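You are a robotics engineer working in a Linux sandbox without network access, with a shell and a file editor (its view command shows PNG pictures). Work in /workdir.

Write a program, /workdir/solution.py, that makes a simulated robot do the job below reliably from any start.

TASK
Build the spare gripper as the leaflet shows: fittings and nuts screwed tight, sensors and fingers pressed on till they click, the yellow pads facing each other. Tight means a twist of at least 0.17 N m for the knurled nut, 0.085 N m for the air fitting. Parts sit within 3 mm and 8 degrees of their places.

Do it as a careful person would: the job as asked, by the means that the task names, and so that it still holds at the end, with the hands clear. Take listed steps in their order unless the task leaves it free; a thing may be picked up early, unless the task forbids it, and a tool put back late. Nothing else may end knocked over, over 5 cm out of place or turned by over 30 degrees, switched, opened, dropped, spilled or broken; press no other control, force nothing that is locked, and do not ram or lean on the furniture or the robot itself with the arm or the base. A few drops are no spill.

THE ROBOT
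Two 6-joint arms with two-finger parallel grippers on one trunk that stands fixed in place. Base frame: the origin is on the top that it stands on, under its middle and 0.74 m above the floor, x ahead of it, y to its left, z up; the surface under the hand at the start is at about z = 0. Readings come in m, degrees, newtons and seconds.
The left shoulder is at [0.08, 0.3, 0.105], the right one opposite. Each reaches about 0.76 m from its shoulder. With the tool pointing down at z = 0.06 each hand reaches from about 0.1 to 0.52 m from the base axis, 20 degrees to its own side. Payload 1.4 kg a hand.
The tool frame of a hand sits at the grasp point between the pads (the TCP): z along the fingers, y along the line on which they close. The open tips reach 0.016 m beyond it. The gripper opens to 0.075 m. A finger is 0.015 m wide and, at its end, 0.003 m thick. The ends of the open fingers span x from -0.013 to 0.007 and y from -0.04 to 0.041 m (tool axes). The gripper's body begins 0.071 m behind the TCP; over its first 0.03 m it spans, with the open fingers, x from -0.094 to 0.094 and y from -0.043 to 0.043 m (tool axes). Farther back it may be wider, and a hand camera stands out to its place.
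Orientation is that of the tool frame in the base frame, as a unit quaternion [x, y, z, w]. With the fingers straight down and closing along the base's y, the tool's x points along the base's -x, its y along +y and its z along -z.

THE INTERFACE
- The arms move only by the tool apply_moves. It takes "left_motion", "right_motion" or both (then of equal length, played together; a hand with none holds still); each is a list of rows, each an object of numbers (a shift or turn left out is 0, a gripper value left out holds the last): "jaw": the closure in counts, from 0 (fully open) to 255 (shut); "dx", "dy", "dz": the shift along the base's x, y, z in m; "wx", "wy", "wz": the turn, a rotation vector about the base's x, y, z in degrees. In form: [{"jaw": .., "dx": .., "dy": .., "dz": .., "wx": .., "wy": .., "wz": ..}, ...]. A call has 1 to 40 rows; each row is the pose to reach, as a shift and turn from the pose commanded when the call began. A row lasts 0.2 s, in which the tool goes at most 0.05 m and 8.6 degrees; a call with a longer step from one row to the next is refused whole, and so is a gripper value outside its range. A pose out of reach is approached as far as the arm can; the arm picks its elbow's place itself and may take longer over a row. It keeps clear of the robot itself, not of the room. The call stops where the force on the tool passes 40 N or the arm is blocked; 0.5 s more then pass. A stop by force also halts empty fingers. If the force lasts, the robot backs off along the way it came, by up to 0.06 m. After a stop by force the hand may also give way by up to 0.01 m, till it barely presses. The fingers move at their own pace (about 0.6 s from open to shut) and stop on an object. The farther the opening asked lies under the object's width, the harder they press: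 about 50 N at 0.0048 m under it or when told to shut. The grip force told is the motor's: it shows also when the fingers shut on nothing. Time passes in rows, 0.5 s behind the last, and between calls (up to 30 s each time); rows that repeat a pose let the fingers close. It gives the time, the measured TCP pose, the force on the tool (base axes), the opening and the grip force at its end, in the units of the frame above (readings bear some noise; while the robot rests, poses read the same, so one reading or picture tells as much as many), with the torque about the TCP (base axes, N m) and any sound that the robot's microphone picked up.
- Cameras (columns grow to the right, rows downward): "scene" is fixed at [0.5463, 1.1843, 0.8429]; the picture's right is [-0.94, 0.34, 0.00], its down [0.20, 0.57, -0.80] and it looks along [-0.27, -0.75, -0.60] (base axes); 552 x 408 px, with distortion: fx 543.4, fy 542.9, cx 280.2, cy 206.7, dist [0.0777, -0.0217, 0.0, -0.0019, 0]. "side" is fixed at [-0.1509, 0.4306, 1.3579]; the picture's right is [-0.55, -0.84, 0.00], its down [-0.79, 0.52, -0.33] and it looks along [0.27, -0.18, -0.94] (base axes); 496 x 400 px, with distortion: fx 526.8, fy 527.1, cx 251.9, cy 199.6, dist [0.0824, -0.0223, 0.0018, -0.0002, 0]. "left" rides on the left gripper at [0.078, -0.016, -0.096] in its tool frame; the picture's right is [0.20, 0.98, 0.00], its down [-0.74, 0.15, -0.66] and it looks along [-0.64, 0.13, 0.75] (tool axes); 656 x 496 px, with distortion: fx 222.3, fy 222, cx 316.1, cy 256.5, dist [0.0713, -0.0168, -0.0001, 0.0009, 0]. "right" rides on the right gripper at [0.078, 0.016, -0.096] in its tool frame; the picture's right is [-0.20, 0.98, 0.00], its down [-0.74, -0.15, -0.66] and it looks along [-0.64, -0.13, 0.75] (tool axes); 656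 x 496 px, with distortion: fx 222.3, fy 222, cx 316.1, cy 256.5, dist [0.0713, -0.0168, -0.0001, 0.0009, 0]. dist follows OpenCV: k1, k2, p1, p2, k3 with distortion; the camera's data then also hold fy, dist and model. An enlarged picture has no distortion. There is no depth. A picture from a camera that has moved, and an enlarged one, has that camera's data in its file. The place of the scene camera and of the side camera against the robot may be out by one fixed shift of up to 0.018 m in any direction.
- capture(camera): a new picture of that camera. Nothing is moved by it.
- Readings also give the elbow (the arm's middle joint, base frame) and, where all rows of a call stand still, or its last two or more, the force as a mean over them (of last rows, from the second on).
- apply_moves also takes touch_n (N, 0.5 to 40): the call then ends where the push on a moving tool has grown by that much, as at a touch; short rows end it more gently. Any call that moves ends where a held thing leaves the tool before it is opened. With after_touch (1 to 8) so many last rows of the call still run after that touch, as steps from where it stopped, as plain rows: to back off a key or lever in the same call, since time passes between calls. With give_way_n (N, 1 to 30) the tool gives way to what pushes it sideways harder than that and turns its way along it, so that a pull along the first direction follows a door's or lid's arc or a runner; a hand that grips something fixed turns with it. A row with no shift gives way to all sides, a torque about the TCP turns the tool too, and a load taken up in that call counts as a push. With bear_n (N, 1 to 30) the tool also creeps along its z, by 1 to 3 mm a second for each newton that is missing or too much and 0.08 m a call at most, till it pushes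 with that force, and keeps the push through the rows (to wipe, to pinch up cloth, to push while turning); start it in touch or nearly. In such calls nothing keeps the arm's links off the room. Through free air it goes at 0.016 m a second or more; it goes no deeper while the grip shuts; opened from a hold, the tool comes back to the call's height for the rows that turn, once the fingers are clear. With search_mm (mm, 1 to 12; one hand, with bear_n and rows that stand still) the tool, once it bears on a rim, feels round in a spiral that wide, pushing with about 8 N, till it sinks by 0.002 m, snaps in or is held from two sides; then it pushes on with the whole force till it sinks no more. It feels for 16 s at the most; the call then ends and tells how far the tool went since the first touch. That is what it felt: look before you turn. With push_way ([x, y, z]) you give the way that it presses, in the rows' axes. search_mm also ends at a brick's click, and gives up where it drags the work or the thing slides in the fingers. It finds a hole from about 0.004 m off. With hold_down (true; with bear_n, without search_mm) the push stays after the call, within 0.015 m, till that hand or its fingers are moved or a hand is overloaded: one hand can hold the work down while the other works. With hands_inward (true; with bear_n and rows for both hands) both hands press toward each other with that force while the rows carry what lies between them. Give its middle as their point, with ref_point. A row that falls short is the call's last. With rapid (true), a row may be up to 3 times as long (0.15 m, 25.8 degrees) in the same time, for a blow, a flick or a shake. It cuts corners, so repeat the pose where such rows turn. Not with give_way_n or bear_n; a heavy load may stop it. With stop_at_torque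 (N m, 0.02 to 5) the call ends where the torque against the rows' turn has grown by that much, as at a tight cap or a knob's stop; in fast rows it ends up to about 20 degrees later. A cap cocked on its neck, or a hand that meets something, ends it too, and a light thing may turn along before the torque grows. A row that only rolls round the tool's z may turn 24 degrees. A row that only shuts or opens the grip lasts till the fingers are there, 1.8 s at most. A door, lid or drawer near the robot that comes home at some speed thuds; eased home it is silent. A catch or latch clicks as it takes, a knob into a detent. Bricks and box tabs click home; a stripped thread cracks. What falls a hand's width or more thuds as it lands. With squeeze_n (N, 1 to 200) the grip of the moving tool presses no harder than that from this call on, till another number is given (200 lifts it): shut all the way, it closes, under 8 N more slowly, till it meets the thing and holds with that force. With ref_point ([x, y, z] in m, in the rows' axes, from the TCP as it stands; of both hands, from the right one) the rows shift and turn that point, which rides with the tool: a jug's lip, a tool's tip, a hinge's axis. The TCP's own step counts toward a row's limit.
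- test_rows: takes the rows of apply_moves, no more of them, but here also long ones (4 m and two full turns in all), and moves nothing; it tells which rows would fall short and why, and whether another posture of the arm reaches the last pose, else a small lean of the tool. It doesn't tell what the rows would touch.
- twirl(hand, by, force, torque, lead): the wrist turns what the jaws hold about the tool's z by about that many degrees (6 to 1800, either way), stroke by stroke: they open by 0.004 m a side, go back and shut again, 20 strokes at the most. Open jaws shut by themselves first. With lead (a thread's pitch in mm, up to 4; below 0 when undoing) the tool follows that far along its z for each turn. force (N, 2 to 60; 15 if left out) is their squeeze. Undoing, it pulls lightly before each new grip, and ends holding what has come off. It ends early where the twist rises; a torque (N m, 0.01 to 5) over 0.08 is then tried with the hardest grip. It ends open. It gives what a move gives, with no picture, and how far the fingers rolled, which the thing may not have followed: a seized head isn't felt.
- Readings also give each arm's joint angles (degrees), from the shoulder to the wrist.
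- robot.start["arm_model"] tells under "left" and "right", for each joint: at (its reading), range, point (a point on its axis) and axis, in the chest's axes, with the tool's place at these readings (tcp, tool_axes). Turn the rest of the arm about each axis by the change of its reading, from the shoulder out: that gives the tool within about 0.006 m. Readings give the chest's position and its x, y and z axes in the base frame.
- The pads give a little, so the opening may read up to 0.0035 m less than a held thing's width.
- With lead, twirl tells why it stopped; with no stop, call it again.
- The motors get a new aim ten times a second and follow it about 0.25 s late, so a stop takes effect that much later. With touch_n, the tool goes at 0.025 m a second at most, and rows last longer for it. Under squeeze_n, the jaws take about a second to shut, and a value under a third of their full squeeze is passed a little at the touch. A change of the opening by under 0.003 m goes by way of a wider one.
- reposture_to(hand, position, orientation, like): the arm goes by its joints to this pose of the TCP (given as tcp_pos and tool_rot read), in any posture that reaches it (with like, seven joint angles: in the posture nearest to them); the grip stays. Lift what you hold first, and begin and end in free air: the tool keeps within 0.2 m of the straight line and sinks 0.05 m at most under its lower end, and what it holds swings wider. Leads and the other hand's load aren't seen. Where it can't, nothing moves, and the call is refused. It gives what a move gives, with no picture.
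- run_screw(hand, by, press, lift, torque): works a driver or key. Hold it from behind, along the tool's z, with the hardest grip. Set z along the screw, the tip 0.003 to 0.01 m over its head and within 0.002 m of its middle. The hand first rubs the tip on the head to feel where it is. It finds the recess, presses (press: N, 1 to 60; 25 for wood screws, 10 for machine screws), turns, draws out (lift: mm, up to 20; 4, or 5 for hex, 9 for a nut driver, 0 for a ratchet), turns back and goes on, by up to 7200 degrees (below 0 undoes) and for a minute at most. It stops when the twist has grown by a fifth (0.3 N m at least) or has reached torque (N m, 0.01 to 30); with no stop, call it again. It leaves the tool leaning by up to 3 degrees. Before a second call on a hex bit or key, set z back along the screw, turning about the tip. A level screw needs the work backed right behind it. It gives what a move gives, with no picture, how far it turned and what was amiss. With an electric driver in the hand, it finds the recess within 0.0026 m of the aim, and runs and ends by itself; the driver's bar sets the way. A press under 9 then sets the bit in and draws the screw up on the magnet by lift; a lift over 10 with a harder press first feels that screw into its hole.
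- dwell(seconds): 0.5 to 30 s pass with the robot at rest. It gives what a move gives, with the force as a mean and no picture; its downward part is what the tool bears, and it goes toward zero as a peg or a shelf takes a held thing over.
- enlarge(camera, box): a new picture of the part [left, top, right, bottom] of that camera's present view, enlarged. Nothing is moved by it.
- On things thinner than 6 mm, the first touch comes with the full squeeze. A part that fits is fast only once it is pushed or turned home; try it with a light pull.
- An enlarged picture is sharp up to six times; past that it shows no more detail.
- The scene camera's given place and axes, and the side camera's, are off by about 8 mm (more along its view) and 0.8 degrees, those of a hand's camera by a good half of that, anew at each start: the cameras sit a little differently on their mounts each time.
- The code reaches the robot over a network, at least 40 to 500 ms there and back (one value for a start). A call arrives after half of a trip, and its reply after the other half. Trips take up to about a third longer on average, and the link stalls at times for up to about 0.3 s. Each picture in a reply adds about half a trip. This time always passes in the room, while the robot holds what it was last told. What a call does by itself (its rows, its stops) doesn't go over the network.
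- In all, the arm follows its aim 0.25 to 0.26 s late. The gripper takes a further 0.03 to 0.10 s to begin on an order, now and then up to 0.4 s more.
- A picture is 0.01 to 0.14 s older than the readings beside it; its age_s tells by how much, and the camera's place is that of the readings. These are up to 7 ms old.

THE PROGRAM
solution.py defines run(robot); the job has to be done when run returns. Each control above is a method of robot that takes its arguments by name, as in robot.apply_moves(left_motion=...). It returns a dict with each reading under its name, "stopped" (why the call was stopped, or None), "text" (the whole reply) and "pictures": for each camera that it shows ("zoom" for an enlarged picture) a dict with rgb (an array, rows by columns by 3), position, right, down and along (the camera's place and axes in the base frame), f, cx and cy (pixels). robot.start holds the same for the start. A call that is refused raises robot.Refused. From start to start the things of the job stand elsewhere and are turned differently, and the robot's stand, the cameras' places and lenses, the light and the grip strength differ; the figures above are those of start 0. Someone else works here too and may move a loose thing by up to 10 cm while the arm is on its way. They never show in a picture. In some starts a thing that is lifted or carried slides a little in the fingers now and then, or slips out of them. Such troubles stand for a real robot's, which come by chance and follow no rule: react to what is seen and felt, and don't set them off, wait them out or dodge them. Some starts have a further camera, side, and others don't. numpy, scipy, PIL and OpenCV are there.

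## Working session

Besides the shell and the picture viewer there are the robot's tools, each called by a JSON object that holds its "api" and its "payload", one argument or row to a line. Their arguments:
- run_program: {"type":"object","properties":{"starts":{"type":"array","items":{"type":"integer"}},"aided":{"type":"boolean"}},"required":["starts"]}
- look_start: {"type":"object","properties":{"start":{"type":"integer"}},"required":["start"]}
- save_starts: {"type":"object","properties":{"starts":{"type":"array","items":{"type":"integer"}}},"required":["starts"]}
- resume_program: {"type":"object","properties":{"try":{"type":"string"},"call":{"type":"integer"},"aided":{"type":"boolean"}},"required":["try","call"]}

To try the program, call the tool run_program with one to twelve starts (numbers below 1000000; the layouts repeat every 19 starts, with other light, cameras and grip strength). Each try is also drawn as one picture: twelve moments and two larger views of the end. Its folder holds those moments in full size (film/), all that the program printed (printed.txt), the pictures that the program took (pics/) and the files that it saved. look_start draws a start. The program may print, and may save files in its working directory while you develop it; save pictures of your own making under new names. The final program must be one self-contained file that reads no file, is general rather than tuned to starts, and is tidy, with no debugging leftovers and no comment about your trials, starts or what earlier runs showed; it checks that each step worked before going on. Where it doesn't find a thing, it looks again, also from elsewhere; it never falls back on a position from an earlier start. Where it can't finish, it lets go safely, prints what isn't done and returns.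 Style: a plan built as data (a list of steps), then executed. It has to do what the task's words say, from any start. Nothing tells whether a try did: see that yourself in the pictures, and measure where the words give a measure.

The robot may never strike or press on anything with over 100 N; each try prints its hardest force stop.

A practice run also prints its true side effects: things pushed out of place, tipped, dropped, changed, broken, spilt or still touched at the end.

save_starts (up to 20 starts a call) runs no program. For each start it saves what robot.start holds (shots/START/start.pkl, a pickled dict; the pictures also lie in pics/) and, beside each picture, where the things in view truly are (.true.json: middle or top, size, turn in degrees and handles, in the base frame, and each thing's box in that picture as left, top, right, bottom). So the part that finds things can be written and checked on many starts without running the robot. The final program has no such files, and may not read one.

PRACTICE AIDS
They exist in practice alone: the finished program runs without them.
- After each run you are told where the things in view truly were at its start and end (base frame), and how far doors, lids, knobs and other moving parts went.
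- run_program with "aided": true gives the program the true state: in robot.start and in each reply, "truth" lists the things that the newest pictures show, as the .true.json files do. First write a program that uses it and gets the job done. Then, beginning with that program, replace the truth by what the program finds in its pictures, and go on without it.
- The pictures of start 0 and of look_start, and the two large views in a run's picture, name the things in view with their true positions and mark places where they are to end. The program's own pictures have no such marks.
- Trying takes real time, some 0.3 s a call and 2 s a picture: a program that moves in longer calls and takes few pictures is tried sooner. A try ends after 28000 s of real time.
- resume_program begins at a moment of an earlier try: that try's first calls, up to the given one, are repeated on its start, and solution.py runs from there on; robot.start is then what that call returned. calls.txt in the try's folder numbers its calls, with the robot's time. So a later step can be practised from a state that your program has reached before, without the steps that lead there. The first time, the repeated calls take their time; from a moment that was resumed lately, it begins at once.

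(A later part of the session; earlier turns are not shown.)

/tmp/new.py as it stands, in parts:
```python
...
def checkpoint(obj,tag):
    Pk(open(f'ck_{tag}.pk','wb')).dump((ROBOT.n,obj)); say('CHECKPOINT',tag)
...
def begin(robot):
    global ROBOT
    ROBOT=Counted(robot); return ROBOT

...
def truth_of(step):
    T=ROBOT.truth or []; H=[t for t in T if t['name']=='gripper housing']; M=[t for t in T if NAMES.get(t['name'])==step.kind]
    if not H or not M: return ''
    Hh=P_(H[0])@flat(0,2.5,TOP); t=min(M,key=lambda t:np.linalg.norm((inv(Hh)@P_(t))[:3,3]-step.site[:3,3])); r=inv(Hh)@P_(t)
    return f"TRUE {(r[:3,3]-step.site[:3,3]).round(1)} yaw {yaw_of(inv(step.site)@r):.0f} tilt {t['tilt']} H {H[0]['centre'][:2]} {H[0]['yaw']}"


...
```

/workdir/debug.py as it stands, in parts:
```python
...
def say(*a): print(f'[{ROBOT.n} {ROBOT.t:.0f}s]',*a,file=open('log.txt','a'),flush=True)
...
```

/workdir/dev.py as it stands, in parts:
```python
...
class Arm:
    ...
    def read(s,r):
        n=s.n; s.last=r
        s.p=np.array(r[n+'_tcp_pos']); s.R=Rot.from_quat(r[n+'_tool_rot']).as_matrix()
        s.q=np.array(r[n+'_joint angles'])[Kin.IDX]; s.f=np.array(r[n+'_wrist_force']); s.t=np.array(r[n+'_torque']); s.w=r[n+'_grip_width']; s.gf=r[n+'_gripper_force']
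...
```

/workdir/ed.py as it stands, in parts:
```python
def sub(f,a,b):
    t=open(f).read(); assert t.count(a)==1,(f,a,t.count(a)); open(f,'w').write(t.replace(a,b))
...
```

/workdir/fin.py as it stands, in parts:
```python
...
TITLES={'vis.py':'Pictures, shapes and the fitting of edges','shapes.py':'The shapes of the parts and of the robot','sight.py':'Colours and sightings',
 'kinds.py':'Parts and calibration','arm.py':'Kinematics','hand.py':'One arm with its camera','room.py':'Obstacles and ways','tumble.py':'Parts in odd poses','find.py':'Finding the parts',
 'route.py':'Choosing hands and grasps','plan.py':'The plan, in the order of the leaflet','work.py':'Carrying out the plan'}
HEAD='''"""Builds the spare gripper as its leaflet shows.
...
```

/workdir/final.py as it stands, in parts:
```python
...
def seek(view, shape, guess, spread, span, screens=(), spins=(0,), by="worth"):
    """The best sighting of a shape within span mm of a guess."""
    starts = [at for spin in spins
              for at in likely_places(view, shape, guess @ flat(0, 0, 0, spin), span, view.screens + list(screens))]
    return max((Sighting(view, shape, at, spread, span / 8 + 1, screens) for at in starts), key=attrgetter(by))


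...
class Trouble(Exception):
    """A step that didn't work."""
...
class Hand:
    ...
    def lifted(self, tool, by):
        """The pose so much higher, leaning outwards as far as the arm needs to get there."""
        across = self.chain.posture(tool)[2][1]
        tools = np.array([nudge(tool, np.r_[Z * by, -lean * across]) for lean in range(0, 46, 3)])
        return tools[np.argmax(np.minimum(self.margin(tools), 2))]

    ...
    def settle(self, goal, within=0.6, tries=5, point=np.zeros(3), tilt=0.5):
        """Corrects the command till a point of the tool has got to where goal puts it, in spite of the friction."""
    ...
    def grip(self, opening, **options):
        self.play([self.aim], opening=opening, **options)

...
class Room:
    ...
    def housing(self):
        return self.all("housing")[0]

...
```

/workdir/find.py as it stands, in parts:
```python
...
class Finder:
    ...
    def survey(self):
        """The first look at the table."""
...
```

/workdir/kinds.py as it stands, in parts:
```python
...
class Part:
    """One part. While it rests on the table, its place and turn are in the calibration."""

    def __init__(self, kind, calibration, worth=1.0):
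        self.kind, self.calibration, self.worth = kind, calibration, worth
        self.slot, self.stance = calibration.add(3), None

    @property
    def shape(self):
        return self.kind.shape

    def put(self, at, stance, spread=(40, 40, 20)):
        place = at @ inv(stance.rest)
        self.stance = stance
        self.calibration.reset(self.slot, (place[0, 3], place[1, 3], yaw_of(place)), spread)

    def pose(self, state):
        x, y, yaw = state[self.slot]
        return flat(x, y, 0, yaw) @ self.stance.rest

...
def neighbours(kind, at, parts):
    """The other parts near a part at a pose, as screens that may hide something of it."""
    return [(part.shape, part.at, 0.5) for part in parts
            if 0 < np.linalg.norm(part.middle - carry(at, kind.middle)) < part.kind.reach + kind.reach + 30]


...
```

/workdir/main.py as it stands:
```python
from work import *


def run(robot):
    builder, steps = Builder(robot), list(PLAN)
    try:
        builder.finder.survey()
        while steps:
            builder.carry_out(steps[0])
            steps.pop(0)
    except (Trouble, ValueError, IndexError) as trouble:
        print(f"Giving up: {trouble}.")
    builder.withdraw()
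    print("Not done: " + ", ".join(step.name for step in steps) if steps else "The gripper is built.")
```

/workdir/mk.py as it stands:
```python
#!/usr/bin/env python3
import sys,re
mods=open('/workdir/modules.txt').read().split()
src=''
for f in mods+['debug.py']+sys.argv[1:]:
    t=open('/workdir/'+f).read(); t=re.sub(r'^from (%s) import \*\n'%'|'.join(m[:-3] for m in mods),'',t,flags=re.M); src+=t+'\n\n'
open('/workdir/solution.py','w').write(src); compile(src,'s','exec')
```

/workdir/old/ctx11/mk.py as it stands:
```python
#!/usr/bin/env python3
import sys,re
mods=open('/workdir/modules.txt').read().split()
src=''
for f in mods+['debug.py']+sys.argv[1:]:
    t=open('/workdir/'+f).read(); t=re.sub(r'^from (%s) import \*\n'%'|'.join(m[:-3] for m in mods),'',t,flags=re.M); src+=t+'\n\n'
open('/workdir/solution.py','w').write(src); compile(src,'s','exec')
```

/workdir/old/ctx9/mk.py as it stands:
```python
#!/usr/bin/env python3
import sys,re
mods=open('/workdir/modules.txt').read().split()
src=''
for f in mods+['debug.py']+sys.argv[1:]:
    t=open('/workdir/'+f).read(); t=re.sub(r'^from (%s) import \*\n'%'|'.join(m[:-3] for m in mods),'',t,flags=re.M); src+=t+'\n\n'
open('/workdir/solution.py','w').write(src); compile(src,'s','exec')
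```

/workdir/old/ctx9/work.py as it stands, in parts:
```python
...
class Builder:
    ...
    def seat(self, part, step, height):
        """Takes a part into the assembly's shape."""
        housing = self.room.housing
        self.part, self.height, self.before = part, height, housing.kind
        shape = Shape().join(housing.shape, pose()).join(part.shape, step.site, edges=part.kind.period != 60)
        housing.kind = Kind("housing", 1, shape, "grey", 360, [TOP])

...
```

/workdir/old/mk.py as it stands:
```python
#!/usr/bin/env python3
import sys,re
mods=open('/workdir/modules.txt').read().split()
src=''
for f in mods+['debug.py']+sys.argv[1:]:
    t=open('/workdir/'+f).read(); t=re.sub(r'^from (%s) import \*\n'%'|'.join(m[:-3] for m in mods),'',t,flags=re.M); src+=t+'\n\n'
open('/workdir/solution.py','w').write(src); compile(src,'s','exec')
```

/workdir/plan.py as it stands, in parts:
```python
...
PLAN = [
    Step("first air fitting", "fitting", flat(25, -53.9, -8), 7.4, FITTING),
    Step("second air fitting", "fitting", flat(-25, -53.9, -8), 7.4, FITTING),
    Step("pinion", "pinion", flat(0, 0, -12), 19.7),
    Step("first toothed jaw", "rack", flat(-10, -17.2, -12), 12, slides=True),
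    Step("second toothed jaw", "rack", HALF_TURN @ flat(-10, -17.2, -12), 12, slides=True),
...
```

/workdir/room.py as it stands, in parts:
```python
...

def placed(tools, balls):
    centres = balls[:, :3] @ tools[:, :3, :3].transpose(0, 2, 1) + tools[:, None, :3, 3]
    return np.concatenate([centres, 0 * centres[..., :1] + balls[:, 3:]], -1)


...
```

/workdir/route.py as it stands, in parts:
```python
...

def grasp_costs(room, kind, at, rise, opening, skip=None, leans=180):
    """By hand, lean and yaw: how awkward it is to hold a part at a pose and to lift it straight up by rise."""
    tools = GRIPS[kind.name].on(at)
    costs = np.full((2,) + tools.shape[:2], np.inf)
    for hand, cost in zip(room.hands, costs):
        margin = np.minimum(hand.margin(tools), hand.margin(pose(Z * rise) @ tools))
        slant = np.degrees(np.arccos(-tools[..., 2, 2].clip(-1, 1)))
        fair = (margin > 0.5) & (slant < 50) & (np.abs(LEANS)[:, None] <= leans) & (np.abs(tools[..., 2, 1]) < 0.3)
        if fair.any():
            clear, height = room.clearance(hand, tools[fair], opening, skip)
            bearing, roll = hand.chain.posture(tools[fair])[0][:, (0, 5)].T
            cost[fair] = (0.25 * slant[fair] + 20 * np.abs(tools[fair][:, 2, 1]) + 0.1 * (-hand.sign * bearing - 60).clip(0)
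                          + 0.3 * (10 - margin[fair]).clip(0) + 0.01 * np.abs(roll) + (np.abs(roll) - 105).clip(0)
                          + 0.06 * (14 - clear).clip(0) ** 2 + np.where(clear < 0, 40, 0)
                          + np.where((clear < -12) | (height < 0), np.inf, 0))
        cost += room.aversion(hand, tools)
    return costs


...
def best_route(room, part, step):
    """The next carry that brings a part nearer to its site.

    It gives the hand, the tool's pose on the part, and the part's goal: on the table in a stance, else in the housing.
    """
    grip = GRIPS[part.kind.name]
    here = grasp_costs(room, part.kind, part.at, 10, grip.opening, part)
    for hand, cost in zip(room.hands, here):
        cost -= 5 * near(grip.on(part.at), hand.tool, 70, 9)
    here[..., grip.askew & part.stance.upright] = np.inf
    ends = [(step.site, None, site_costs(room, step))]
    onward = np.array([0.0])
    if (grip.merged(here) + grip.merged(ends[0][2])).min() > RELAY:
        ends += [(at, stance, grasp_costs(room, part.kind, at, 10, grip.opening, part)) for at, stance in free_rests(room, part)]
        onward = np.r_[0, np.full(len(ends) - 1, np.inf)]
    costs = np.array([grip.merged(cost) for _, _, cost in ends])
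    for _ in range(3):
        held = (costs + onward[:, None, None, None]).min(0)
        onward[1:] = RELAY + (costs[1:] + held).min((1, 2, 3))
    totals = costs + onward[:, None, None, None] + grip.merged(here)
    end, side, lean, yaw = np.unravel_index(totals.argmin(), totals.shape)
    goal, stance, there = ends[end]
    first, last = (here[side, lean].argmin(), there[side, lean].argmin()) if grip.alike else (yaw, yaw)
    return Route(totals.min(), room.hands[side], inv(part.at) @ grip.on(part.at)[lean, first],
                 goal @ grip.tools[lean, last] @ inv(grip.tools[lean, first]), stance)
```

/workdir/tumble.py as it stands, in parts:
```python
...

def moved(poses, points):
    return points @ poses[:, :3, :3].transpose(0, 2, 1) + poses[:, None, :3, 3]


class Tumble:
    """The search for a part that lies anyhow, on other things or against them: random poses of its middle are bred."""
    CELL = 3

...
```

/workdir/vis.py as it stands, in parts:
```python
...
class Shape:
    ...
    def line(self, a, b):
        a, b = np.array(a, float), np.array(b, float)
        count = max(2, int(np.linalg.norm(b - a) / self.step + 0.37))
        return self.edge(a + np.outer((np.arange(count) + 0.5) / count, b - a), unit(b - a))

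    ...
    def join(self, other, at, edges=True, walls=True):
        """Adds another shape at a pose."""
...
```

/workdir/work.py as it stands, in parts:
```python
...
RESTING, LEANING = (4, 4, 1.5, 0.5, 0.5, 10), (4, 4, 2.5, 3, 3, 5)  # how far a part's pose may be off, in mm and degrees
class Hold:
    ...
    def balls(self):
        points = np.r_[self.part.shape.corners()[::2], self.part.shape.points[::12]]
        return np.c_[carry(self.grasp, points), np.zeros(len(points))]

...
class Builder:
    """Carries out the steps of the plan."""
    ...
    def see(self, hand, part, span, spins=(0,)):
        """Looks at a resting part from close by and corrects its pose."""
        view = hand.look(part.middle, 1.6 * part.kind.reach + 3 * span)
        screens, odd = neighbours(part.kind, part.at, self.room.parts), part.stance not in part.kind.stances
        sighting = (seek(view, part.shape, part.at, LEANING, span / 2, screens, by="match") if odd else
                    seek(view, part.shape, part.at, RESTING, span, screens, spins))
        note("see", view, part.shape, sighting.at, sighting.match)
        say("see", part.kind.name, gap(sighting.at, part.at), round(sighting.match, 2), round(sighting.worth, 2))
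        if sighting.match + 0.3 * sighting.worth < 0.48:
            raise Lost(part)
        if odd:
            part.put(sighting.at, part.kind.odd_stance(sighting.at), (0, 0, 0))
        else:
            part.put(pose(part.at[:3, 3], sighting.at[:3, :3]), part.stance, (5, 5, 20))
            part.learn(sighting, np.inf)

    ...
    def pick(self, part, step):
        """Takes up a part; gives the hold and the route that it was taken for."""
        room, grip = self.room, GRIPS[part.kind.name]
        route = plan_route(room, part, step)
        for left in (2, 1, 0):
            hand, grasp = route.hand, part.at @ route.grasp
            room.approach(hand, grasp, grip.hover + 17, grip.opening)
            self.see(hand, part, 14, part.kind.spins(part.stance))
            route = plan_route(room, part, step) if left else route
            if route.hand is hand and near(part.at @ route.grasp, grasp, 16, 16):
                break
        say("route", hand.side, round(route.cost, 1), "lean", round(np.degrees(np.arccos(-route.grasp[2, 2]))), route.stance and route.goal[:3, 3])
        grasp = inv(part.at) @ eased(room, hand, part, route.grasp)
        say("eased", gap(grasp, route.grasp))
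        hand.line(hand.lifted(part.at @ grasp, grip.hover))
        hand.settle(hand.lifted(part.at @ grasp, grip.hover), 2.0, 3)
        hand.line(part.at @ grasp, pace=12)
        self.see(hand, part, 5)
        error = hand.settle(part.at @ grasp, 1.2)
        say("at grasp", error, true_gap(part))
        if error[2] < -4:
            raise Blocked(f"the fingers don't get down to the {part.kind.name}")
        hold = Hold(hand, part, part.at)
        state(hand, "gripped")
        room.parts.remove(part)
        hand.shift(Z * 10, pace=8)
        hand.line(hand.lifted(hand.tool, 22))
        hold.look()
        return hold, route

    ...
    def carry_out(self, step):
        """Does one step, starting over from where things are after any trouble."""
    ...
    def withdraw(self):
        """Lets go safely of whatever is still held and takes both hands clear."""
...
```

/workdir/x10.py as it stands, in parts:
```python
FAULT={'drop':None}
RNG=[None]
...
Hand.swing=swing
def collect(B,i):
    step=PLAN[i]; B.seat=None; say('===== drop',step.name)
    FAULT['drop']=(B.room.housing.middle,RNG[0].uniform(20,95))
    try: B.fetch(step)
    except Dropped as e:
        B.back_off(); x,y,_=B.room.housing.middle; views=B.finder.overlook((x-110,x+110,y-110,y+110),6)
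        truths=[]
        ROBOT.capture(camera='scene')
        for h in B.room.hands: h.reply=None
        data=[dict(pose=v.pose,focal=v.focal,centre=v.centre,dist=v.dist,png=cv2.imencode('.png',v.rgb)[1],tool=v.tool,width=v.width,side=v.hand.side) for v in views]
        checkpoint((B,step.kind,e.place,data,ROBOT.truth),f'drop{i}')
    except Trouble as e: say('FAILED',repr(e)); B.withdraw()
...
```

```bash
cd /workdir && mkdir -p old/ctx15 && cp $(cat modules.txt) main.py old/ctx15/ && cat ed.py && python3 - <<'E'
from ed import *
sub('kinds.py','''    def put(self, at, stance, spread=(40, 40, 20)):''','''    @property
    def odd(self):
        return self.stance not in self.kind.stances

    def put(self, at, stance, spread=(40, 40, 20)):''')
sub('route.py','''def grasp_costs(room, kind, at, rise, opening, skip=None, leans=180):''','''def grasp_costs(room, kind, at, rise, opening, skip=None, leans=180, cant=0.3):''')
sub('route.py','''(np.abs(tools[..., 2, 1]) < 0.3)''','''(np.abs(tools[..., 2, 1]) < cant)''')
sub('route.py','''    here = grasp_costs(room, part.kind, part.at, 10, grip.opening, part)
''','''    here = grasp_costs(room, part.kind, part.at, 10, grip.opening, part, cant=0.65 if part.odd else 0.3)
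''')
sub('work.py','''        screens, odd = neighbours(part.kind, part.at, self.room.parts), part.stance not in part.kind.stances
        sighting = (seek(view, part.shape, part.at, LEANING, span / 2, screens, by="match") if odd else''','''        screens = neighbours(part.kind, part.at, self.room.parts)
        sighting = (seek(view, part.shape, part.at, LEANING, span / 2, screens, by="match") if part.odd else''')
sub('work.py','''        if odd:
''','''        if part.odd:
''')
sub('work.py','''        hand.line(hand.lifted(part.at @ grasp, grip.hover))
        hand.settle(hand.lifted(part.at @ grasp, grip.hover), 2.0, 3)
''','''        jaws = (part.at @ grasp)[:3, 1]
        poised = hand.lifted(pose(-grip.hover * jaws[2] * jaws) @ part.at @ grasp, grip.hover)
        hand.line(poised)
        hand.settle(poised, 2.0, 3)
''')
sub('room.py','''def placed(tools, balls):
    centres = balls[:, :3] @ tools[:, :3, :3].transpose(0, 2, 1) + tools[:, None, :3, 3]
''','''def moved(poses, points):
    return points @ poses[:, :3, :3].transpose(0, 2, 1) + poses[:, None, :3, 3]


def placed(tools, balls):
    centres = moved(tools, balls[:, :3])
''')
sub('tumble.py','''def moved(poses, points):
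    return points @ poses[:, :3, :3].transpose(0, 2, 1) + poses[:, None, :3, 3]


''','')
E
./mk.py x5.py; OMP_NUM_THREADS=1 python3 t94.py 333/7 338/7 | grep route; cat debug.py; cat x9.py
```

```text
def sub(f,a,b):
    t=open(f).read(); assert t.count(a)==1,(f,a,t.count(a)); open(f,'w').write(t.replace(a,b))
def cut(f,a,b,new):
    t=open(f).read(); i=t.index(a); j=t.index(b,i+1) if b else len(t); open(f,'w').write(t[:i]+new+t[j:])
  route 137.76483087270043 False
  route 94.73764808254703 False
import pickle, sys, time, copy, os
np.set_printoptions(precision=2,suppress=True,linewidth=200)
class Counted:
    def __init__(s,robot): s.__dict__.update(robot=robot,n=0,start=robot.start,Refused=robot.Refused,t=0,truth=robot.start.get('truth'),truths=[robot.start.get('truth') or []])
    def __getattr__(s,name):
        f=getattr(s.robot,name)
        def call(**kw):
            try: r=f(**kw)
            finally: s.n+=1
            s.t=r.get('time_s',s.t)
            if r.get('truth'): s.truth=r['truth']; s.truths[1:]=[r['truth']]
            return r
        return call
SHAPES={k:v.shape for k,v in KINDS.items()}
ROBOT=None; NOTE=[0]
def say(*a): print(f'[{ROBOT.n} {ROBOT.t:.0f}s]',*a,file=open('log.txt','a'),flush=True)
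def note(tag,view,shape=None,at=None,match=None,**kw):
    if ROBOT is None: return
    NOTE[0]+=1; name=f'n{ROBOT.n:04d}_{tag}'+(f'{NOTE[0]}' if tag=='over' else '')
    kind=[k for k,v in SHAPES.items() if v is shape]
    d=dict(pose=view.pose,focal=view.focal,centre=view.centre,dist=view.dist,png=cv2.imencode('.jpg',view.rgb,[1,93])[1],kind=kind[0] if kind else None,sh=None if kind or shape is None else shape.__dict__,at=at,match=match,tool=getattr(view,'tool',None),width=getattr(view,'width',None),side=getattr(getattr(view,'hand',None),'side',None),**kw)
    pickle.dump(d,open(name+'.pkl','wb'))
def extra(reply):
    keys=('time_s','left_','right_','chest'); return ' | '.join(l for l in reply['text'].split('\n') if not l.startswith(keys) and 'joints allow' not in l)
def state(h,tag=''):
    say(tag,'p',h.tool[:3,3],'lag',gap(h.read,h.aim)[:3].round(1),'f',h.force,'tq',h.torque,f'w {h.width:.1f} g {h.squeeze:.0f}',extra(h.reply))
NAMES={'gripper housing':'housing','pinion':'pinion','gripper cover':'cover','toothed jaw':'rack','dowel pin':'dowel','gripper finger':'finger','knurled nut':'nut','air fitting':'fitting','jaw sensor':'sensor','pin holder':'holder'}
def true_things(truth=None):
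    out={}
    for t in truth or ROBOT.truth:
        if t['name'] in NAMES:
            k=NAMES[t['name']]; at=flat(t['centre'][0]*1000,t['centre'][1]*1000,t['foot_top_z'][0]*1000,t['yaw'])
            out.setdefault(k,[]).append(at@flat(0,2.5,TOP) if k=='housing' else at)
    return out
class Pk(pickle.Pickler):
    def persistent_id(s,o):
        if isinstance(o,Counted): return ('robot',)
        if isinstance(o,type) and globals().get(o.__name__) is o and o.__module__ in ('<run_path>','__main__'): return ('cls',o.__name__)
        if isinstance(o,Kind) and (KINDS.get(o.name) is o or o is REST): return ('kind',o.name)
        if isinstance(o,Stance): return next((('stance',k.name,i) for k in KINDS.values() for i,st in enumerate(k.stances) if st is o),None)
        if isinstance(o,Shape):
            for k,v in SHAPES.items():
                if v is o: return ('shape',k)
        if type(o).__name__=='function' and '<locals>' in o.__qualname__: return ('none',)
class Up(pickle.Unpickler):
    def persistent_load(s,p): return ROBOT if p[0]=='robot' else globals()[p[1]] if p[0]=='cls' else SHAPES[p[1]] if p[0]=='shape' else KINDS.get(p[1],REST) if p[0]=='kind' else KINDS[p[1]].stances[p[2]] if p[0]=='stance' else None
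def checkpoint(obj,tag):
    Pk(open(f'ck_{tag}.pk','wb')).dump((ROBOT.n,obj)); say('CHECKPOINT',tag)
def restore(path):
    ROBOT.n,obj=Up(open('/workdir/runs/'+path,'rb')).load(); return obj
def begin(robot):
    global ROBOT
    ROBOT=Counted(robot); return ROBOT

import traceback
def P_(t): return flat(t['centre'][0]*1000,t['centre'][1]*1000,t['foot_top_z'][0]*1000,t['yaw'])
def true_gap(part):
    T=[t for tr in ROBOT.truths[-1:]+ROBOT.truths[:1] for t in tr if NAMES.get(t['name'])==part.kind.name]
    if not T: return ''
    t=min(T,key=lambda t:np.linalg.norm(np.multiply(t['centre'],1000)-part.middle)); return f"true {(np.multiply(t['centre'],1000)-part.middle)[:2].round(1)} yaw {t['yaw']} tilt {t['tilt']}"
def truth_of(step):
    T=ROBOT.truth or []; H=[t for t in T if t['name']=='gripper housing']; M=[t for t in T if NAMES.get(t['name'])==step.kind]
    if not H or not M: return ''
    Hh=P_(H[0])@flat(0,2.5,TOP); t=min(M,key=lambda t:np.linalg.norm((inv(Hh)@P_(t))[:3,3]-step.site[:3,3])); r=inv(Hh)@P_(t)
    return f"TRUE {(r[:3,3]-step.site[:3,3]).round(1)} yaw {yaw_of(inv(step.site)@r):.0f} tilt {t['tilt']} H {H[0]['centre'][:2]} {H[0]['yaw']}"
FAULT={'drop':False}
RNG=[None]
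_swing=Hand.swing
def swing(self,stations,**options):
    if self.hold and FAULT['drop']:
        FAULT['drop']=False
        self.allow(0.2); reads=[self.aim]
        for station in stations: reads+=self.chain.sweep(reads[-1],station)+[station]
        k=int(RNG[0].integers(1,max(2,int(len(reads)*0.6)))); part=self.hold.part
        if k>1: self.play(reads[1:k],**options)
        say('INJECT drop',part.kind.name,k,len(reads),self.hold.at[:3,3])
        self.play((reads[k:]+[reads[-1]])[:2],opening=self.width+8); self.grip(0)
        ROBOT.capture(camera='scene'); say('INJECT now',[(np.round(np.multiply(t['centre'],1000)).tolist(),t['yaw'],t['tilt']) for t in ROBOT.truth if NAMES.get(t['name']) in (part.kind.name,'housing')])
        raise Dropped(part,self.tool[:3,3])
    return _swing(self,stations,**options)
Hand.swing=swing
def displace(room,part):
    r=RNG[0]
    for _ in range(300):
        d=r.uniform(15,100); a=r.uniform(0,360); at=pose(turn(Z*a)@X*d)@part.at@flat(0,0,0,r.uniform(-25,25))
        pts=carry(at,part.shape.points[::5])
        if room.distance(pts,part).min()>12 and 110<at[0,3]<420 and abs(at[1,3])<480:
            say('INJECT move',part.kind.name,part.at[:2,3],'->',at[:2,3],round(yaw_of(inv(part.at)@at)))
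            part.put(at,part.stance,(1,1,1)); return
def verdict(robot):
    robot.capture(camera='scene')
    say('VERDICT',' '.join(f"{s.kind[:3]}{truth_of(s).split(' H ')[0][4:].replace(' yaw ','y').replace(' tilt ','t').replace(' ',',')}" for s in PLAN))
def run(robot):
    robot=begin(robot); B=Builder(robot); B.finder.survey()
    r=RNG[0]=np.random.default_rng(int(abs(robot.start['left_tcp_pos'][0]*1e4+robot.start['right_tcp_pos'][2]*1e6)))
    order=[2,3,4,5,6,7,8,9,10,11,12,13,0,1] if r.random()<0 else list(range(14))
    faults={i:'drop' for i in (1,6,9,11,12,13)}
    print=lambda *a:None
    for i in order:
        step=PLAN[i]; checkpoint(B,str(i)); say('=====',step.name,f'cpu {time.process_time():.0f}',faults.get(i))
        FAULT['drop']=faults.get(i)=='drop'
        if faults.get(i)=='housing' and B.room.all('housing'): displace(B.room,B.room.housing)
        if faults.get(i)=='part' and B.room.all(step.kind): displace(B.room,min(B.room.all(step.kind),key=lambda part: best_route(B.room,part,step).cost))
        try: B.carry_out(step)
        except Exception as e:
            say('FAILED',repr(e),[f'{f.name}:{f.lineno}' for f in traceback.extract_tb(e.__traceback__)]); B.finder.clues=[]
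            B.withdraw()
            if i in (3,4,7): break
    B.withdraw()
    say('DONE',f'cpu {time.process_time():.0f}'); verdict(ROBOT)
_print=print
def print(*a,**k):
    if 'file' in k: _print(*a,**k)
```

```bash
cd /workdir && python3 - <<'E'
t=open('x10.py').read()
t=t[:t.index('def collect')]+'''_check=Builder.check
def check(self,hand,step,housing):
    if FAULT.get('doubt'):
        FAULT['doubt']=False; say('INJECT doubt'); self.seat.doubts+=1; self.seat.height=0.0
        raise Trouble('injected doubt')
    return _check(self,hand,step,housing)
Builder.check=check
def run(robot):
    robot=begin(robot); B=Builder(robot); B.finder.survey()
    r=RNG[0]=np.random.default_rng(int(abs(robot.start['left_tcp_pos'][0]*1e4+robot.start['right_tcp_pos'][2]*1e6)))
    done,drops=[((),(0,2,3)),((2,3),(4,5,7)),((2,3,4,5,6),(7,)),((2,3,4,5,6),(7,8)),((3,4,7),(8,10,12))][r.integers(5)]
    say('MODE',done,drops)
    for i in done+drops:
        step=PLAN[i]; say('=====',step.name,f'cpu {time.process_time():.0f}'); checkpoint(B,str(i))
        FAULT['drop']=(B.room.housing.middle,r.uniform(20,95)) if i in drops else None
        FAULT['doubt']=r.random()<0.4
        try: B.carry_out(step)
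        except Exception as e:
            say('FAILED',repr(e),[f'{f.name}:{f.lineno}' for f in traceback.extract_tb(e.__traceback__)]); B.finder.clues=[]; B.withdraw()
            if i in (3,4,7): break
    say('DONE',f'cpu {time.process_time():.0f}')
    robot.capture(camera='scene')
    say('VERDICT',' '.join(f"{s.kind[:3]}{truth_of(s).split(' H ')[0][4:].replace(' yaw ','y').replace(' tilt ','t').replace(' ',',')}" for s in [PLAN[i] for i in done+drops]))
_print=print
def print(*a,**k):
    if 'file' in k: _print(*a,**k)
'''
open('x11.py','w').write(t)
E
./mk.py x11.py
```

```text
(no output)
```

{"api": "run_program", "payload": {
  "starts": [340,341,342,343,344,345,346,347],
  "aided": true
}}

```text
start 340: the program ran to its end; ended at 1668 s after 609 calls; force stops 0; side effects: none; picture: runs/039_start340/film.png
truly, at the start (base frame, m): gripper housing middle [0.243, 0.215, 0.03], turned 93.0 degrees; pinion middle [0.302, -0.009, 0.013], turned 154.0 degrees; gripper cover middle [0.368, 0.345, 0.016], turned -90.0 degrees; toothed jaw middle [0.223, 0.102, 0.018], turned -3.0 degrees; dowel pin middle [0.176, 0.04, 0.014], turned -103.0 degrees; toothed jaw middle [0.197, 0.379, 0.018], turned 180.0 degrees; dowel pin middle [0.341, -0.005, 0.014], turned 61.0 degrees; gripper finger middle [0.203, 0.509, 0.034], turned 67.0 degrees; knurled nut middle [0.498, -0.13, 0.009], turned -159.0 degrees; air fitting middle [0.448, -0.151, 0.018], turned -155.0 degrees; jaw sensor middle [0.22, -0.072, 0.024], turned 4.0 degrees; gripper finger middle [0.151, 0.411, 0.01], turned -6.0 degrees; knurled nut middle [0.349, 0.072, 0.009], turned -101.0 degrees; air fitting middle [0.409, 0.076, 0.018], turned 95.0 degrees; jaw sensor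 middle [0.183, -0.201, 0.024], turned 145.0 degrees; cover rest middle [0.368, 0.345, 0.006], turned -90.0 degrees
truly, at the end (base frame, m): gripper housing middle [0.243, 0.215, 0.03], turned 93.0 degrees; pinion middle [0.24, 0.215, 0.039], turned 140.0 degrees; gripper cover middle [0.368, 0.345, 0.016], turned -90.0 degrees; toothed jaw middle [0.258, 0.206, 0.044], turned 93.0 degrees; dowel pin middle [0.176, 0.04, 0.014], turned -103.0 degrees; toothed jaw middle [0.232, 0.23, 0.044], turned -86.0 degrees; dowel pin middle [0.341, -0.005, 0.014], turned 61.0 degrees; gripper finger middle [0.203, 0.509, 0.034], turned 67.0 degrees; knurled nut middle [0.498, -0.13, 0.009], turned -159.0 degrees; air fitting middle [0.448, -0.151, 0.018], turned -155.0 degrees; jaw sensor middle [0.22, -0.072, 0.024], turned 4.0 degrees; gripper finger middle [0.151, 0.411, 0.01], turned -6.0 degrees; knurled nut middle [0.349, 0.072, 0.009], turned -101.0 degrees; air fitting middle [0.409, 0.076, 0.018], turned 95.0 degrees; jaw sensor middle [0.183, -0.201, 0.024], turned 145.0 degrees; cover rest middle [0.368, 0.345, 0.006], turned -90.0 degrees

start 341: the program ran to its end; ended at 961 s after 449 calls; force stops 0; side effects: none; picture: runs/039_start341/film.png
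truly, at the start (base frame, m): gripper housing middle [0.367, 0.09, 0.03], turned -179.0 degrees; pinion middle [0.484, -0.121, 0.013], turned 1.0 degrees; gripper cover middle [0.467, 0.35, 0.016], turned -80.0 degrees; toothed jaw middle [0.365, 0.328, 0.018], turned 76.0 degrees; dowel pin middle [0.345, -0.201, 0.014], turned 32.0 degrees; toothed jaw middle [0.265, 0.346, 0.018], turned 170.0 degrees; dowel pin middle [0.519, -0.074, 0.014], turned -158.0 degrees; gripper finger middle [0.208, 0.203, 0.034], turned -88.0 degrees; knurled nut middle [0.352, -0.316, 0.009], turned 180.0 degrees; air fitting middle [0.319, -0.246, 0.018], turned 85.0 degrees; jaw sensor middle [0.306, -0.105, 0.024], turned -134.0 degrees; gripper finger middle [0.203, 0.453, 0.034], turned -83.0 degrees; knurled nut middle [0.367, -0.042, 0.009], turned -92.0 degrees; air fitting middle [0.32, -0.16, 0.018], turned 27.0 degrees; jaw sensor middle [0.142, 0.042, 0.024], turned -46.0 degrees; cover rest middle [0.467, 0.35, 0.006], turned -80.0 degrees
truly, at the end (base frame, m): gripper housing middle [0.367, 0.09, 0.03], turned -179.0 degrees; pinion middle [0.366, 0.087, 0.039], turned -26.0 degrees; gripper cover middle [0.467, 0.35, 0.016], turned -80.0 degrees; toothed jaw middle [0.373, 0.124, 0.056], turned 18.0 degrees; dowel pin middle [0.345, -0.201, 0.014], turned 32.0 degrees; toothed jaw middle [0.377, 0.105, 0.044], turned -179.0 degrees; dowel pin middle [0.519, -0.074, 0.014], turned -158.0 degrees; gripper finger middle [0.208, 0.203, 0.034], turned -88.0 degrees; knurled nut middle [0.352, -0.316, 0.009], turned 180.0 degrees; air fitting middle [0.319, -0.246, 0.018], turned 85.0 degrees; jaw sensor middle [0.306, -0.105, 0.024], turned -134.0 degrees; gripper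 finger middle [0.203, 0.453, 0.034], turned -83.0 degrees; knurled nut middle [0.367, -0.042, 0.009], turned -92.0 degrees; air fitting middle [0.32, -0.16, 0.018], turned 27.0 degrees; jaw sensor middle [0.142, 0.042, 0.024], turned -46.0 degrees; pin holder middle [0.403, -0.17, 0.013], turned -90.0 degrees

start 342: the program ran to its end; ended at 1663 s after 787 calls; force stops 1, the hardest at 43 N; side effects: none; picture: runs/039_start342/film.png
truly, at the start (base frame, m): gripper housing middle [0.363, 0.182, 0.03], turned -91.0 degrees; pinion middle [0.295, 0.058, 0.013], turned 160.0 degrees; gripper cover middle [0.439, 0.409, 0.016], turned -98.0 degrees; toothed jaw middle [0.187, 0.452, 0.018], turned -20.0 degrees; dowel pin middle [0.23, -0.189, 0.014], turned 55.0 degrees; toothed jaw middle [0.483, 0.263, 0.018], turned -89.0 degrees; dowel pin middle [0.2, -0.091, 0.014], turned 20.0 degrees; gripper finger middle [0.429, 0.571, 0.034], turned -34.0 degrees; knurled nut middle [0.298, -0.066, 0.009], turned 117.0 degrees; air fitting middle [0.251, 0.104, 0.018], turned -146.0 degrees; jaw sensor middle [0.501, 0.181, 0.024], turned 33.0 degrees; gripper finger middle [0.34, 0.368, 0.034], turned 63.0 degrees; knurled nut middle [0.226, 0.21, 0.009], turned 99.0 degrees; air fitting middle [0.526, -0.066, 0.018], turned 160.0 degrees; jaw sensor middle [0.386, 0.047, 0.024], turned 122.0 degrees; cover rest middle [0.439, 0.409, 0.006], turned -98.0 degrees
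truly, at the end (base frame, m): gripper housing middle [0.365, 0.176, 0.03], turned -100.0 degrees; pinion middle [0.353, 0.178, 0.035], turned -141.0 degrees; gripper cover middle [0.439, 0.409, 0.016], turned -98.0 degrees; toothed jaw middle [0.354, 0.203, 0.055], turned -101.0 degrees; dowel pin middle [0.23, -0.189, 0.014], turned 55.0 degrees; toothed jaw middle [0.402, 0.087, 0.035], turned -97.0 degrees; dowel pin middle [0.2, -0.091, 0.014], turned 20.0 degrees; gripper finger middle [0.429, 0.571, 0.034], turned -34.0 degrees; knurled nut middle [0.298, -0.066, 0.009], turned 117.0 degrees; air fitting middle [0.31, 0.161, 0.048], turned -152.0 degrees; jaw sensor middle [0.501, 0.181, 0.024], turned 33.0 degrees; gripper finger middle [0.34, 0.368, 0.034], turned 63.0 degrees; knurled nut middle [0.226, 0.21, 0.009], turned 99.0 degrees; air fitting middle [0.526, -0.066, 0.018], turned 160.0 degrees; jaw sensor middle [0.386, 0.047, 0.024], turned 122.0 degrees; cover rest middle [0.439, 0.409, 0.006], turned -98.0 degrees

start 343: the program ran to its end; ended at 668 s after 399 calls; force stops 0; side effects: none; picture: runs/039_start343/film.png
truly, at the start (base frame, m): gripper housing middle [0.39, 0.03, 0.03], turned -179.0 degrees; pinion middle [0.513, -0.206, 0.013], turned 94.0 degrees; gripper cover middle [0.483, 0.229, 0.016], turned -82.0 degrees; toothed jaw middle [0.436, 0.379, 0.018], turned -129.0 degrees; dowel pin middle [0.478, -0.073, 0.014], turned -164.0 degrees; toothed jaw middle [0.3, 0.21, 0.018], turned -108.0 degrees; dowel pin middle [0.315, -0.268, 0.014], turned -79.0 degrees; gripper finger middle [0.203, 0.01, 0.034], turned 5.0 degrees; knurled nut middle [0.324, -0.379, 0.009], turned -79.0 degrees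; air fitting middle [0.277, -0.325, 0.018], turned -46.0 degrees; jaw sensor middle [0.401, -0.073, 0.024], turned 116.0 degrees; gripper finger middle [0.231, 0.224, 0.034], turned -139.0 degrees; knurled nut middle [0.261, -0.086, 0.009], turned 161.0 degrees; air fitting middle [0.243, -0.238, 0.018], turned 84.0 degrees; jaw sensor middle [0.382, -0.156, 0.024], turned -24.0 degrees; pin holder middle [0.403, -0.27, 0.013], turned -90.0 degrees
truly, at the end (base frame, m): gripper housing middle [0.39, 0.03, 0.03], turned -179.0 degrees; pinion middle [0.39, 0.028, 0.039], turned 20.0 degrees; gripper cover middle [0.389, 0.028, 0.042], turned 2.0 degrees; toothed jaw middle [0.38, 0.01, 0.044], turned 2.0 degrees; dowel pin middle [0.461, 0.012, 0.04], turned 4.0 degrees; toothed jaw middle [0.399, 0.046, 0.044], turned -178.0 degrees; dowel pin middle [0.318, 0.044, 0.04], turned -109.0 degrees; gripper finger middle [0.203, 0.01, 0.034], turned 5.0 degrees; knurled nut middle [0.324, -0.379, 0.009], turned -79.0 degrees; air fitting middle [0.277, -0.325, 0.018], turned -46.0 degrees; jaw sensor middle [0.401, -0.073, 0.024], turned 116.0 degrees; gripper finger middle [0.231, 0.224, 0.034], turned -139.0 degrees; knurled nut middle [0.261, -0.086, 0.009], turned 161.0 degrees; air fitting middle [0.243, -0.238, 0.018], turned 84.0 degrees; jaw sensor middle [0.382, -0.156, 0.024], turned -24.0 degrees; pin holder middle [0.403, -0.27, 0.013], turned -90.0 degrees

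start 344: the program ran to its end; ended at 934 s after 558 calls; force stops 0; side effects: none; picture: runs/039_start344/film.png
truly, at the start (base frame, m): gripper housing middle [0.276, 0.004, 0.03], turned 73.0 degrees; pinion middle [0.405, -0.069, 0.013], turned 113.0 degrees; gripper cover middle [0.405, 0.227, 0.016], turned -85.0 degrees; toothed jaw middle [0.197, 0.245, 0.018], turned 4.0 degrees; dowel pin middle [0.174, -0.221, 0.014], turned -32.0 degrees; toothed jaw middle [0.457, 0.39, 0.018], turned 141.0 degrees; dowel pin middle [0.363, -0.371, 0.014], turned 20.0 degrees; gripper finger middle [0.239, 0.156, 0.034], turned 162.0 degrees; knurled nut middle [0.307, -0.135, 0.009], turned 35.0 degrees; air fitting middle [0.304, -0.191, 0.018], turned 103.0 degrees; jaw sensor middle [0.263, -0.267, 0.024], turned -92.0 degrees; gripper finger middle [0.304, 0.294, 0.034], turned -160.0 degrees; knurled nut middle [0.587, -0.25, 0.009], turned -50.0 degrees; air fitting middle [0.195, -0.32, 0.018], turned 110.0 degrees; jaw sensor middle [0.311, -0.308, 0.024], turned -47.0 degrees; pin holder middle [0.4, -0.304, 0.013], turned -110.0 degrees
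truly, at the end (base frame, m): gripper housing middle [0.277, 0.005, 0.03], turned 72.0 degrees; pinion middle [0.405, -0.069, 0.013], turned 113.0 degrees; gripper cover middle [0.275, 0.007, 0.042], turned -108.0 degrees; toothed jaw middle [0.261, 0.022, 0.044], turned -108.0 degrees; dowel pin middle [0.174, -0.221, 0.014], turned -32.0 degrees; toothed jaw middle [0.288, -0.008, 0.044], turned 72.0 degrees; dowel pin middle [0.363, -0.371, 0.014], turned 20.0 degrees; gripper finger middle [0.271, -0.028, 0.082], turned 72.0 degrees; knurled nut middle [0.282, 0.078, 0.055], turned 59.0 degrees; air fitting middle [0.304, -0.191, 0.018], turned 103.0 degrees; jaw sensor middle [0.232, 0.046, 0.044], turned -50.0 degrees; gripper finger middle [0.386, -0.014, 0.008], turned 29.0 degrees; knurled nut middle [0.587, -0.25, 0.009], turned -50.0 degrees; air fitting middle [0.195, -0.32, 0.018], turned 110.0 degrees; jaw sensor middle [0.219, 0.021, 0.062], turned -36.0 degrees; pin holder middle [0.4, -0.304, 0.013], turned -110.0 degrees
solution.py:2011: RuntimeWarning: invalid value encountered in arccos
  say("route", hand.side, round(route.cost, 1), "lean", round(np.degrees(np.arccos(-route.grasp[2, 2]))), route.stance and route.goal[:3, 3])

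start 345: the program ran to its end; ended at 3116 s after 1155 calls; force stops 0; side effects: none; picture: runs/039_start345/film.png
truly, at the start (base frame, m): gripper housing middle [0.336, -0.096, 0.03], turned -95.0 degrees; pinion middle [0.397, 0.062, 0.013], turned 70.0 degrees; gripper cover middle [0.375, 0.179, 0.016], turned -109.0 degrees; toothed jaw middle [0.216, 0.017, 0.018], turned -67.0 degrees; dowel pin middle [0.475, -0.073, 0.014], turned -149.0 degrees; toothed jaw middle [0.462, 0.337, 0.018], turned 178.0 degrees; dowel pin middle [0.421, -0.395, 0.014], turned 22.0 degrees; gripper finger middle [0.091, 0.105, 0.034], turned -115.0 degrees; knurled nut middle [0.073, -0.125, 0.009], turned -49.0 degrees; air fitting middle [0.193, -0.081, 0.018], turned 42.0 degrees; jaw sensor middle [0.454, -0.157, 0.024], turned -93.0 degrees; gripper finger middle [0.211, 0.328, 0.034], turned 54.0 degrees; knurled nut middle [0.22, -0.181, 0.009], turned 113.0 degrees; air fitting middle [0.452, -0.198, 0.018], turned 162.0 degrees; jaw sensor middle [0.165, -0.158, 0.024], turned -130.0 degrees; pin holder middle [0.353, -0.27, 0.013], turned -90.0 degrees
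truly, at the end (base frame, m): gripper housing middle [0.336, -0.096, 0.03], turned -95.0 degrees; pinion middle [0.338, -0.096, 0.039], turned -146.0 degrees; gripper cover middle [0.27, -0.018, 0.023], turned -116.0 degrees; toothed jaw middle [0.322, -0.085, 0.044], turned -95.0 degrees; dowel pin middle [0.362, -0.027, 0.04], turned 146.0 degrees; toothed jaw middle [0.354, -0.108, 0.044], turned 85.0 degrees; dowel pin middle [0.314, -0.166, 0.04], turned 47.0 degrees; gripper finger middle [0.091, 0.105, 0.034], turned -115.0 degrees; air fitting middle [0.193, -0.081, 0.018], turned 42.0 degrees; jaw sensor middle [0.454, -0.157, 0.024], turned -93.0 degrees; gripper finger middle [0.211, 0.328, 0.034], turned 54.0 degrees; knurled nut middle [0.22, -0.181, 0.009], turned 113.0 degrees; air fitting middle [0.452, -0.198, 0.018], turned 162.0 degrees; jaw sensor middle [0.165, -0.158, 0.024], turned -130.0 degrees; heat sink middle [0.233, 0.458, 0.027], turned -86.0 degrees; pin holder middle [0.353, -0.27, 0.013], turned -90.0 degrees

start 346: the program ran to its end; ended at 1174 s after 736 calls; force stops 0; side effects: none; picture: runs/039_start346/film.png
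truly, at the start (base frame, m): gripper housing middle [0.294, -0.209, 0.03], turned 169.0 degrees; pinion middle [0.349, -0.095, 0.013], turned 176.0 degrees; gripper cover middle [0.33, 0.067, 0.016], turned -93.0 degrees; toothed jaw middle [0.19, -0.01, 0.018], turned -123.0 degrees; dowel pin middle [0.38, -0.325, 0.014], turned 123.0 degrees; toothed jaw middle [0.235, 0.182, 0.018], turned 32.0 degrees; dowel pin middle [0.251, -0.53, 0.014], turned 62.0 degrees; gripper finger middle [0.094, -0.064, 0.034], turned -51.0 degrees; knurled nut middle [0.387, -0.367, 0.009], turned -61.0 degrees; air fitting middle [0.169, -0.385, 0.018], turned 62.0 degrees; jaw sensor middle [0.105, -0.465, 0.024], turned -45.0 degrees; gripper finger middle [0.32, 0.194, 0.034], turned -127.0 degrees; knurled nut middle [0.151, -0.267, 0.009], turned -161.0 degrees; air fitting middle [0.144, -0.19, 0.018], turned -47.0 degrees; jaw sensor middle [0.217, -0.386, 0.024], turned -74.0 degrees; orange load plug middle [0.348, 0.309, 0.028], turned 0.0 degrees
truly, at the end (base frame, m): gripper housing middle [0.292, -0.209, 0.03], turned 168.0 degrees; pinion middle [0.291, -0.212, 0.039], turned 132.0 degrees; gripper cover middle [0.291, -0.211, 0.042], turned 169.0 degrees; toothed jaw middle [0.305, -0.197, 0.044], turned 168.0 degrees; dowel pin middle [0.357, -0.244, 0.04], turned 174.0 degrees; toothed jaw middle [0.277, -0.227, 0.044], turned -11.0 degrees; dowel pin middle [0.225, -0.18, 0.04], turned 136.0 degrees; gripper finger middle [0.094, -0.064, 0.034], turned -51.0 degrees; knurled nut middle [0.28, -0.247, 0.047], turned 25.0 degrees; air fitting middle [0.169, -0.385, 0.018], turned 62.0 degrees; jaw sensor middle [0.105, -0.465, 0.024], turned -45.0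 degrees; gripper finger middle [0.32, 0.194, 0.034], turned -127.0 degrees; knurled nut middle [0.219, -0.211, 0.055], turned -143.0 degrees; air fitting middle [0.144, -0.19, 0.018], turned -47.0 degrees; jaw sensor middle [0.217, -0.386, 0.024], turned -74.0 degrees; heat sink middle [0.183, 0.308, 0.027], turned -86.0 degrees
solution.py:2011: RuntimeWarning: invalid value encountered in arccos
  say("route", hand.side, round(route.cost, 1), "lean", round(np.degrees(np.arccos(-route.grasp[2, 2]))), route.stance and route.goal[:3, 3])

start 347: the program ran to its end; ended at 1035 s after 619 calls; force stops 0; side effects: none; picture: runs/039_start347/film.png
truly, at the start (base frame, m): gripper housing middle [0.381, 0.201, 0.03], turned 72.0 degrees; pinion middle [0.288, 0.37, 0.013], turned 158.0 degrees; gripper cover middle [0.457, 0.414, 0.016], turned -91.0 degrees; toothed jaw middle [0.212, 0.048, 0.018], turned 106.0 degrees; dowel pin middle [0.397, 0.018, 0.014], turned 152.0 degrees; toothed jaw middle [0.288, 0.445, 0.018], turned -133.0 degrees; dowel pin middle [0.489, -0.106, 0.014], turned 110.0 degrees; gripper finger middle [0.176, 0.326, 0.034], turned 69.0 degrees; knurled nut middle [0.342, -0.207, 0.009], turned 6.0 degrees; air fitting middle [0.26, -0.123, 0.018], turned -3.0 degrees; jaw sensor middle [0.453, 0.068, 0.024], turned 50.0 degrees; gripper finger middle [0.455, 0.551, 0.034], turned 121.0 degrees; knurled nut middle [0.336, 0.003, 0.009], turned 110.0 degrees; air fitting middle [0.3, -0.201, 0.018], turned -138.0 degrees; jaw sensor middle [0.323, -0.115, 0.024], turned -119.0 degrees; cover rest middle [0.457, 0.414, 0.006], turned -91.0 degrees
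truly, at the end (base frame, m): gripper housing middle [0.379, 0.203, 0.03], turned 75.0 degrees; pinion middle [0.288, 0.37, 0.013], turned 158.0 degrees; gripper cover middle [0.376, 0.204, 0.042], turned -105.0 degrees; toothed jaw middle [0.363, 0.218, 0.044], turned -105.0 degrees; dowel pin middle [0.397, 0.018, 0.014], turned 152.0 degrees; toothed jaw middle [0.391, 0.19, 0.044], turned 75.0 degrees; dowel pin middle [0.489, -0.106, 0.014], turned 110.0 degrees; gripper finger middle [0.375, 0.169, 0.082], turned 75.0 degrees; knurled nut middle [0.342, -0.207, 0.009], turned 6.0 degrees; air fitting middle [0.26, -0.123, 0.018], turned -3.0 degrees; jaw sensor middle [0.412, 0.161, 0.062], turned 91.0 degrees; gripper finger middle [0.403, 0.23, 0.054], turned -105.0 degrees; knurled nut middle [0.382, 0.276, 0.055], turned -118.0 degrees; air fitting middle [0.3, -0.201, 0.018], turned -138.0 degrees; jaw sensor middle [0.333, 0.241, 0.044], turned 62.0 degrees; gripper leaflet middle [0.629, 0.223, 0.133], turned -94.0 degrees
solution.py:2011: RuntimeWarning: invalid value encountered in arccos
  say("route", hand.side, round(route.cost, 1), "lean", round(np.degrees(np.arccos(-route.grasp[2, 2]))), route.stance and route.goal[:3, 3])
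```

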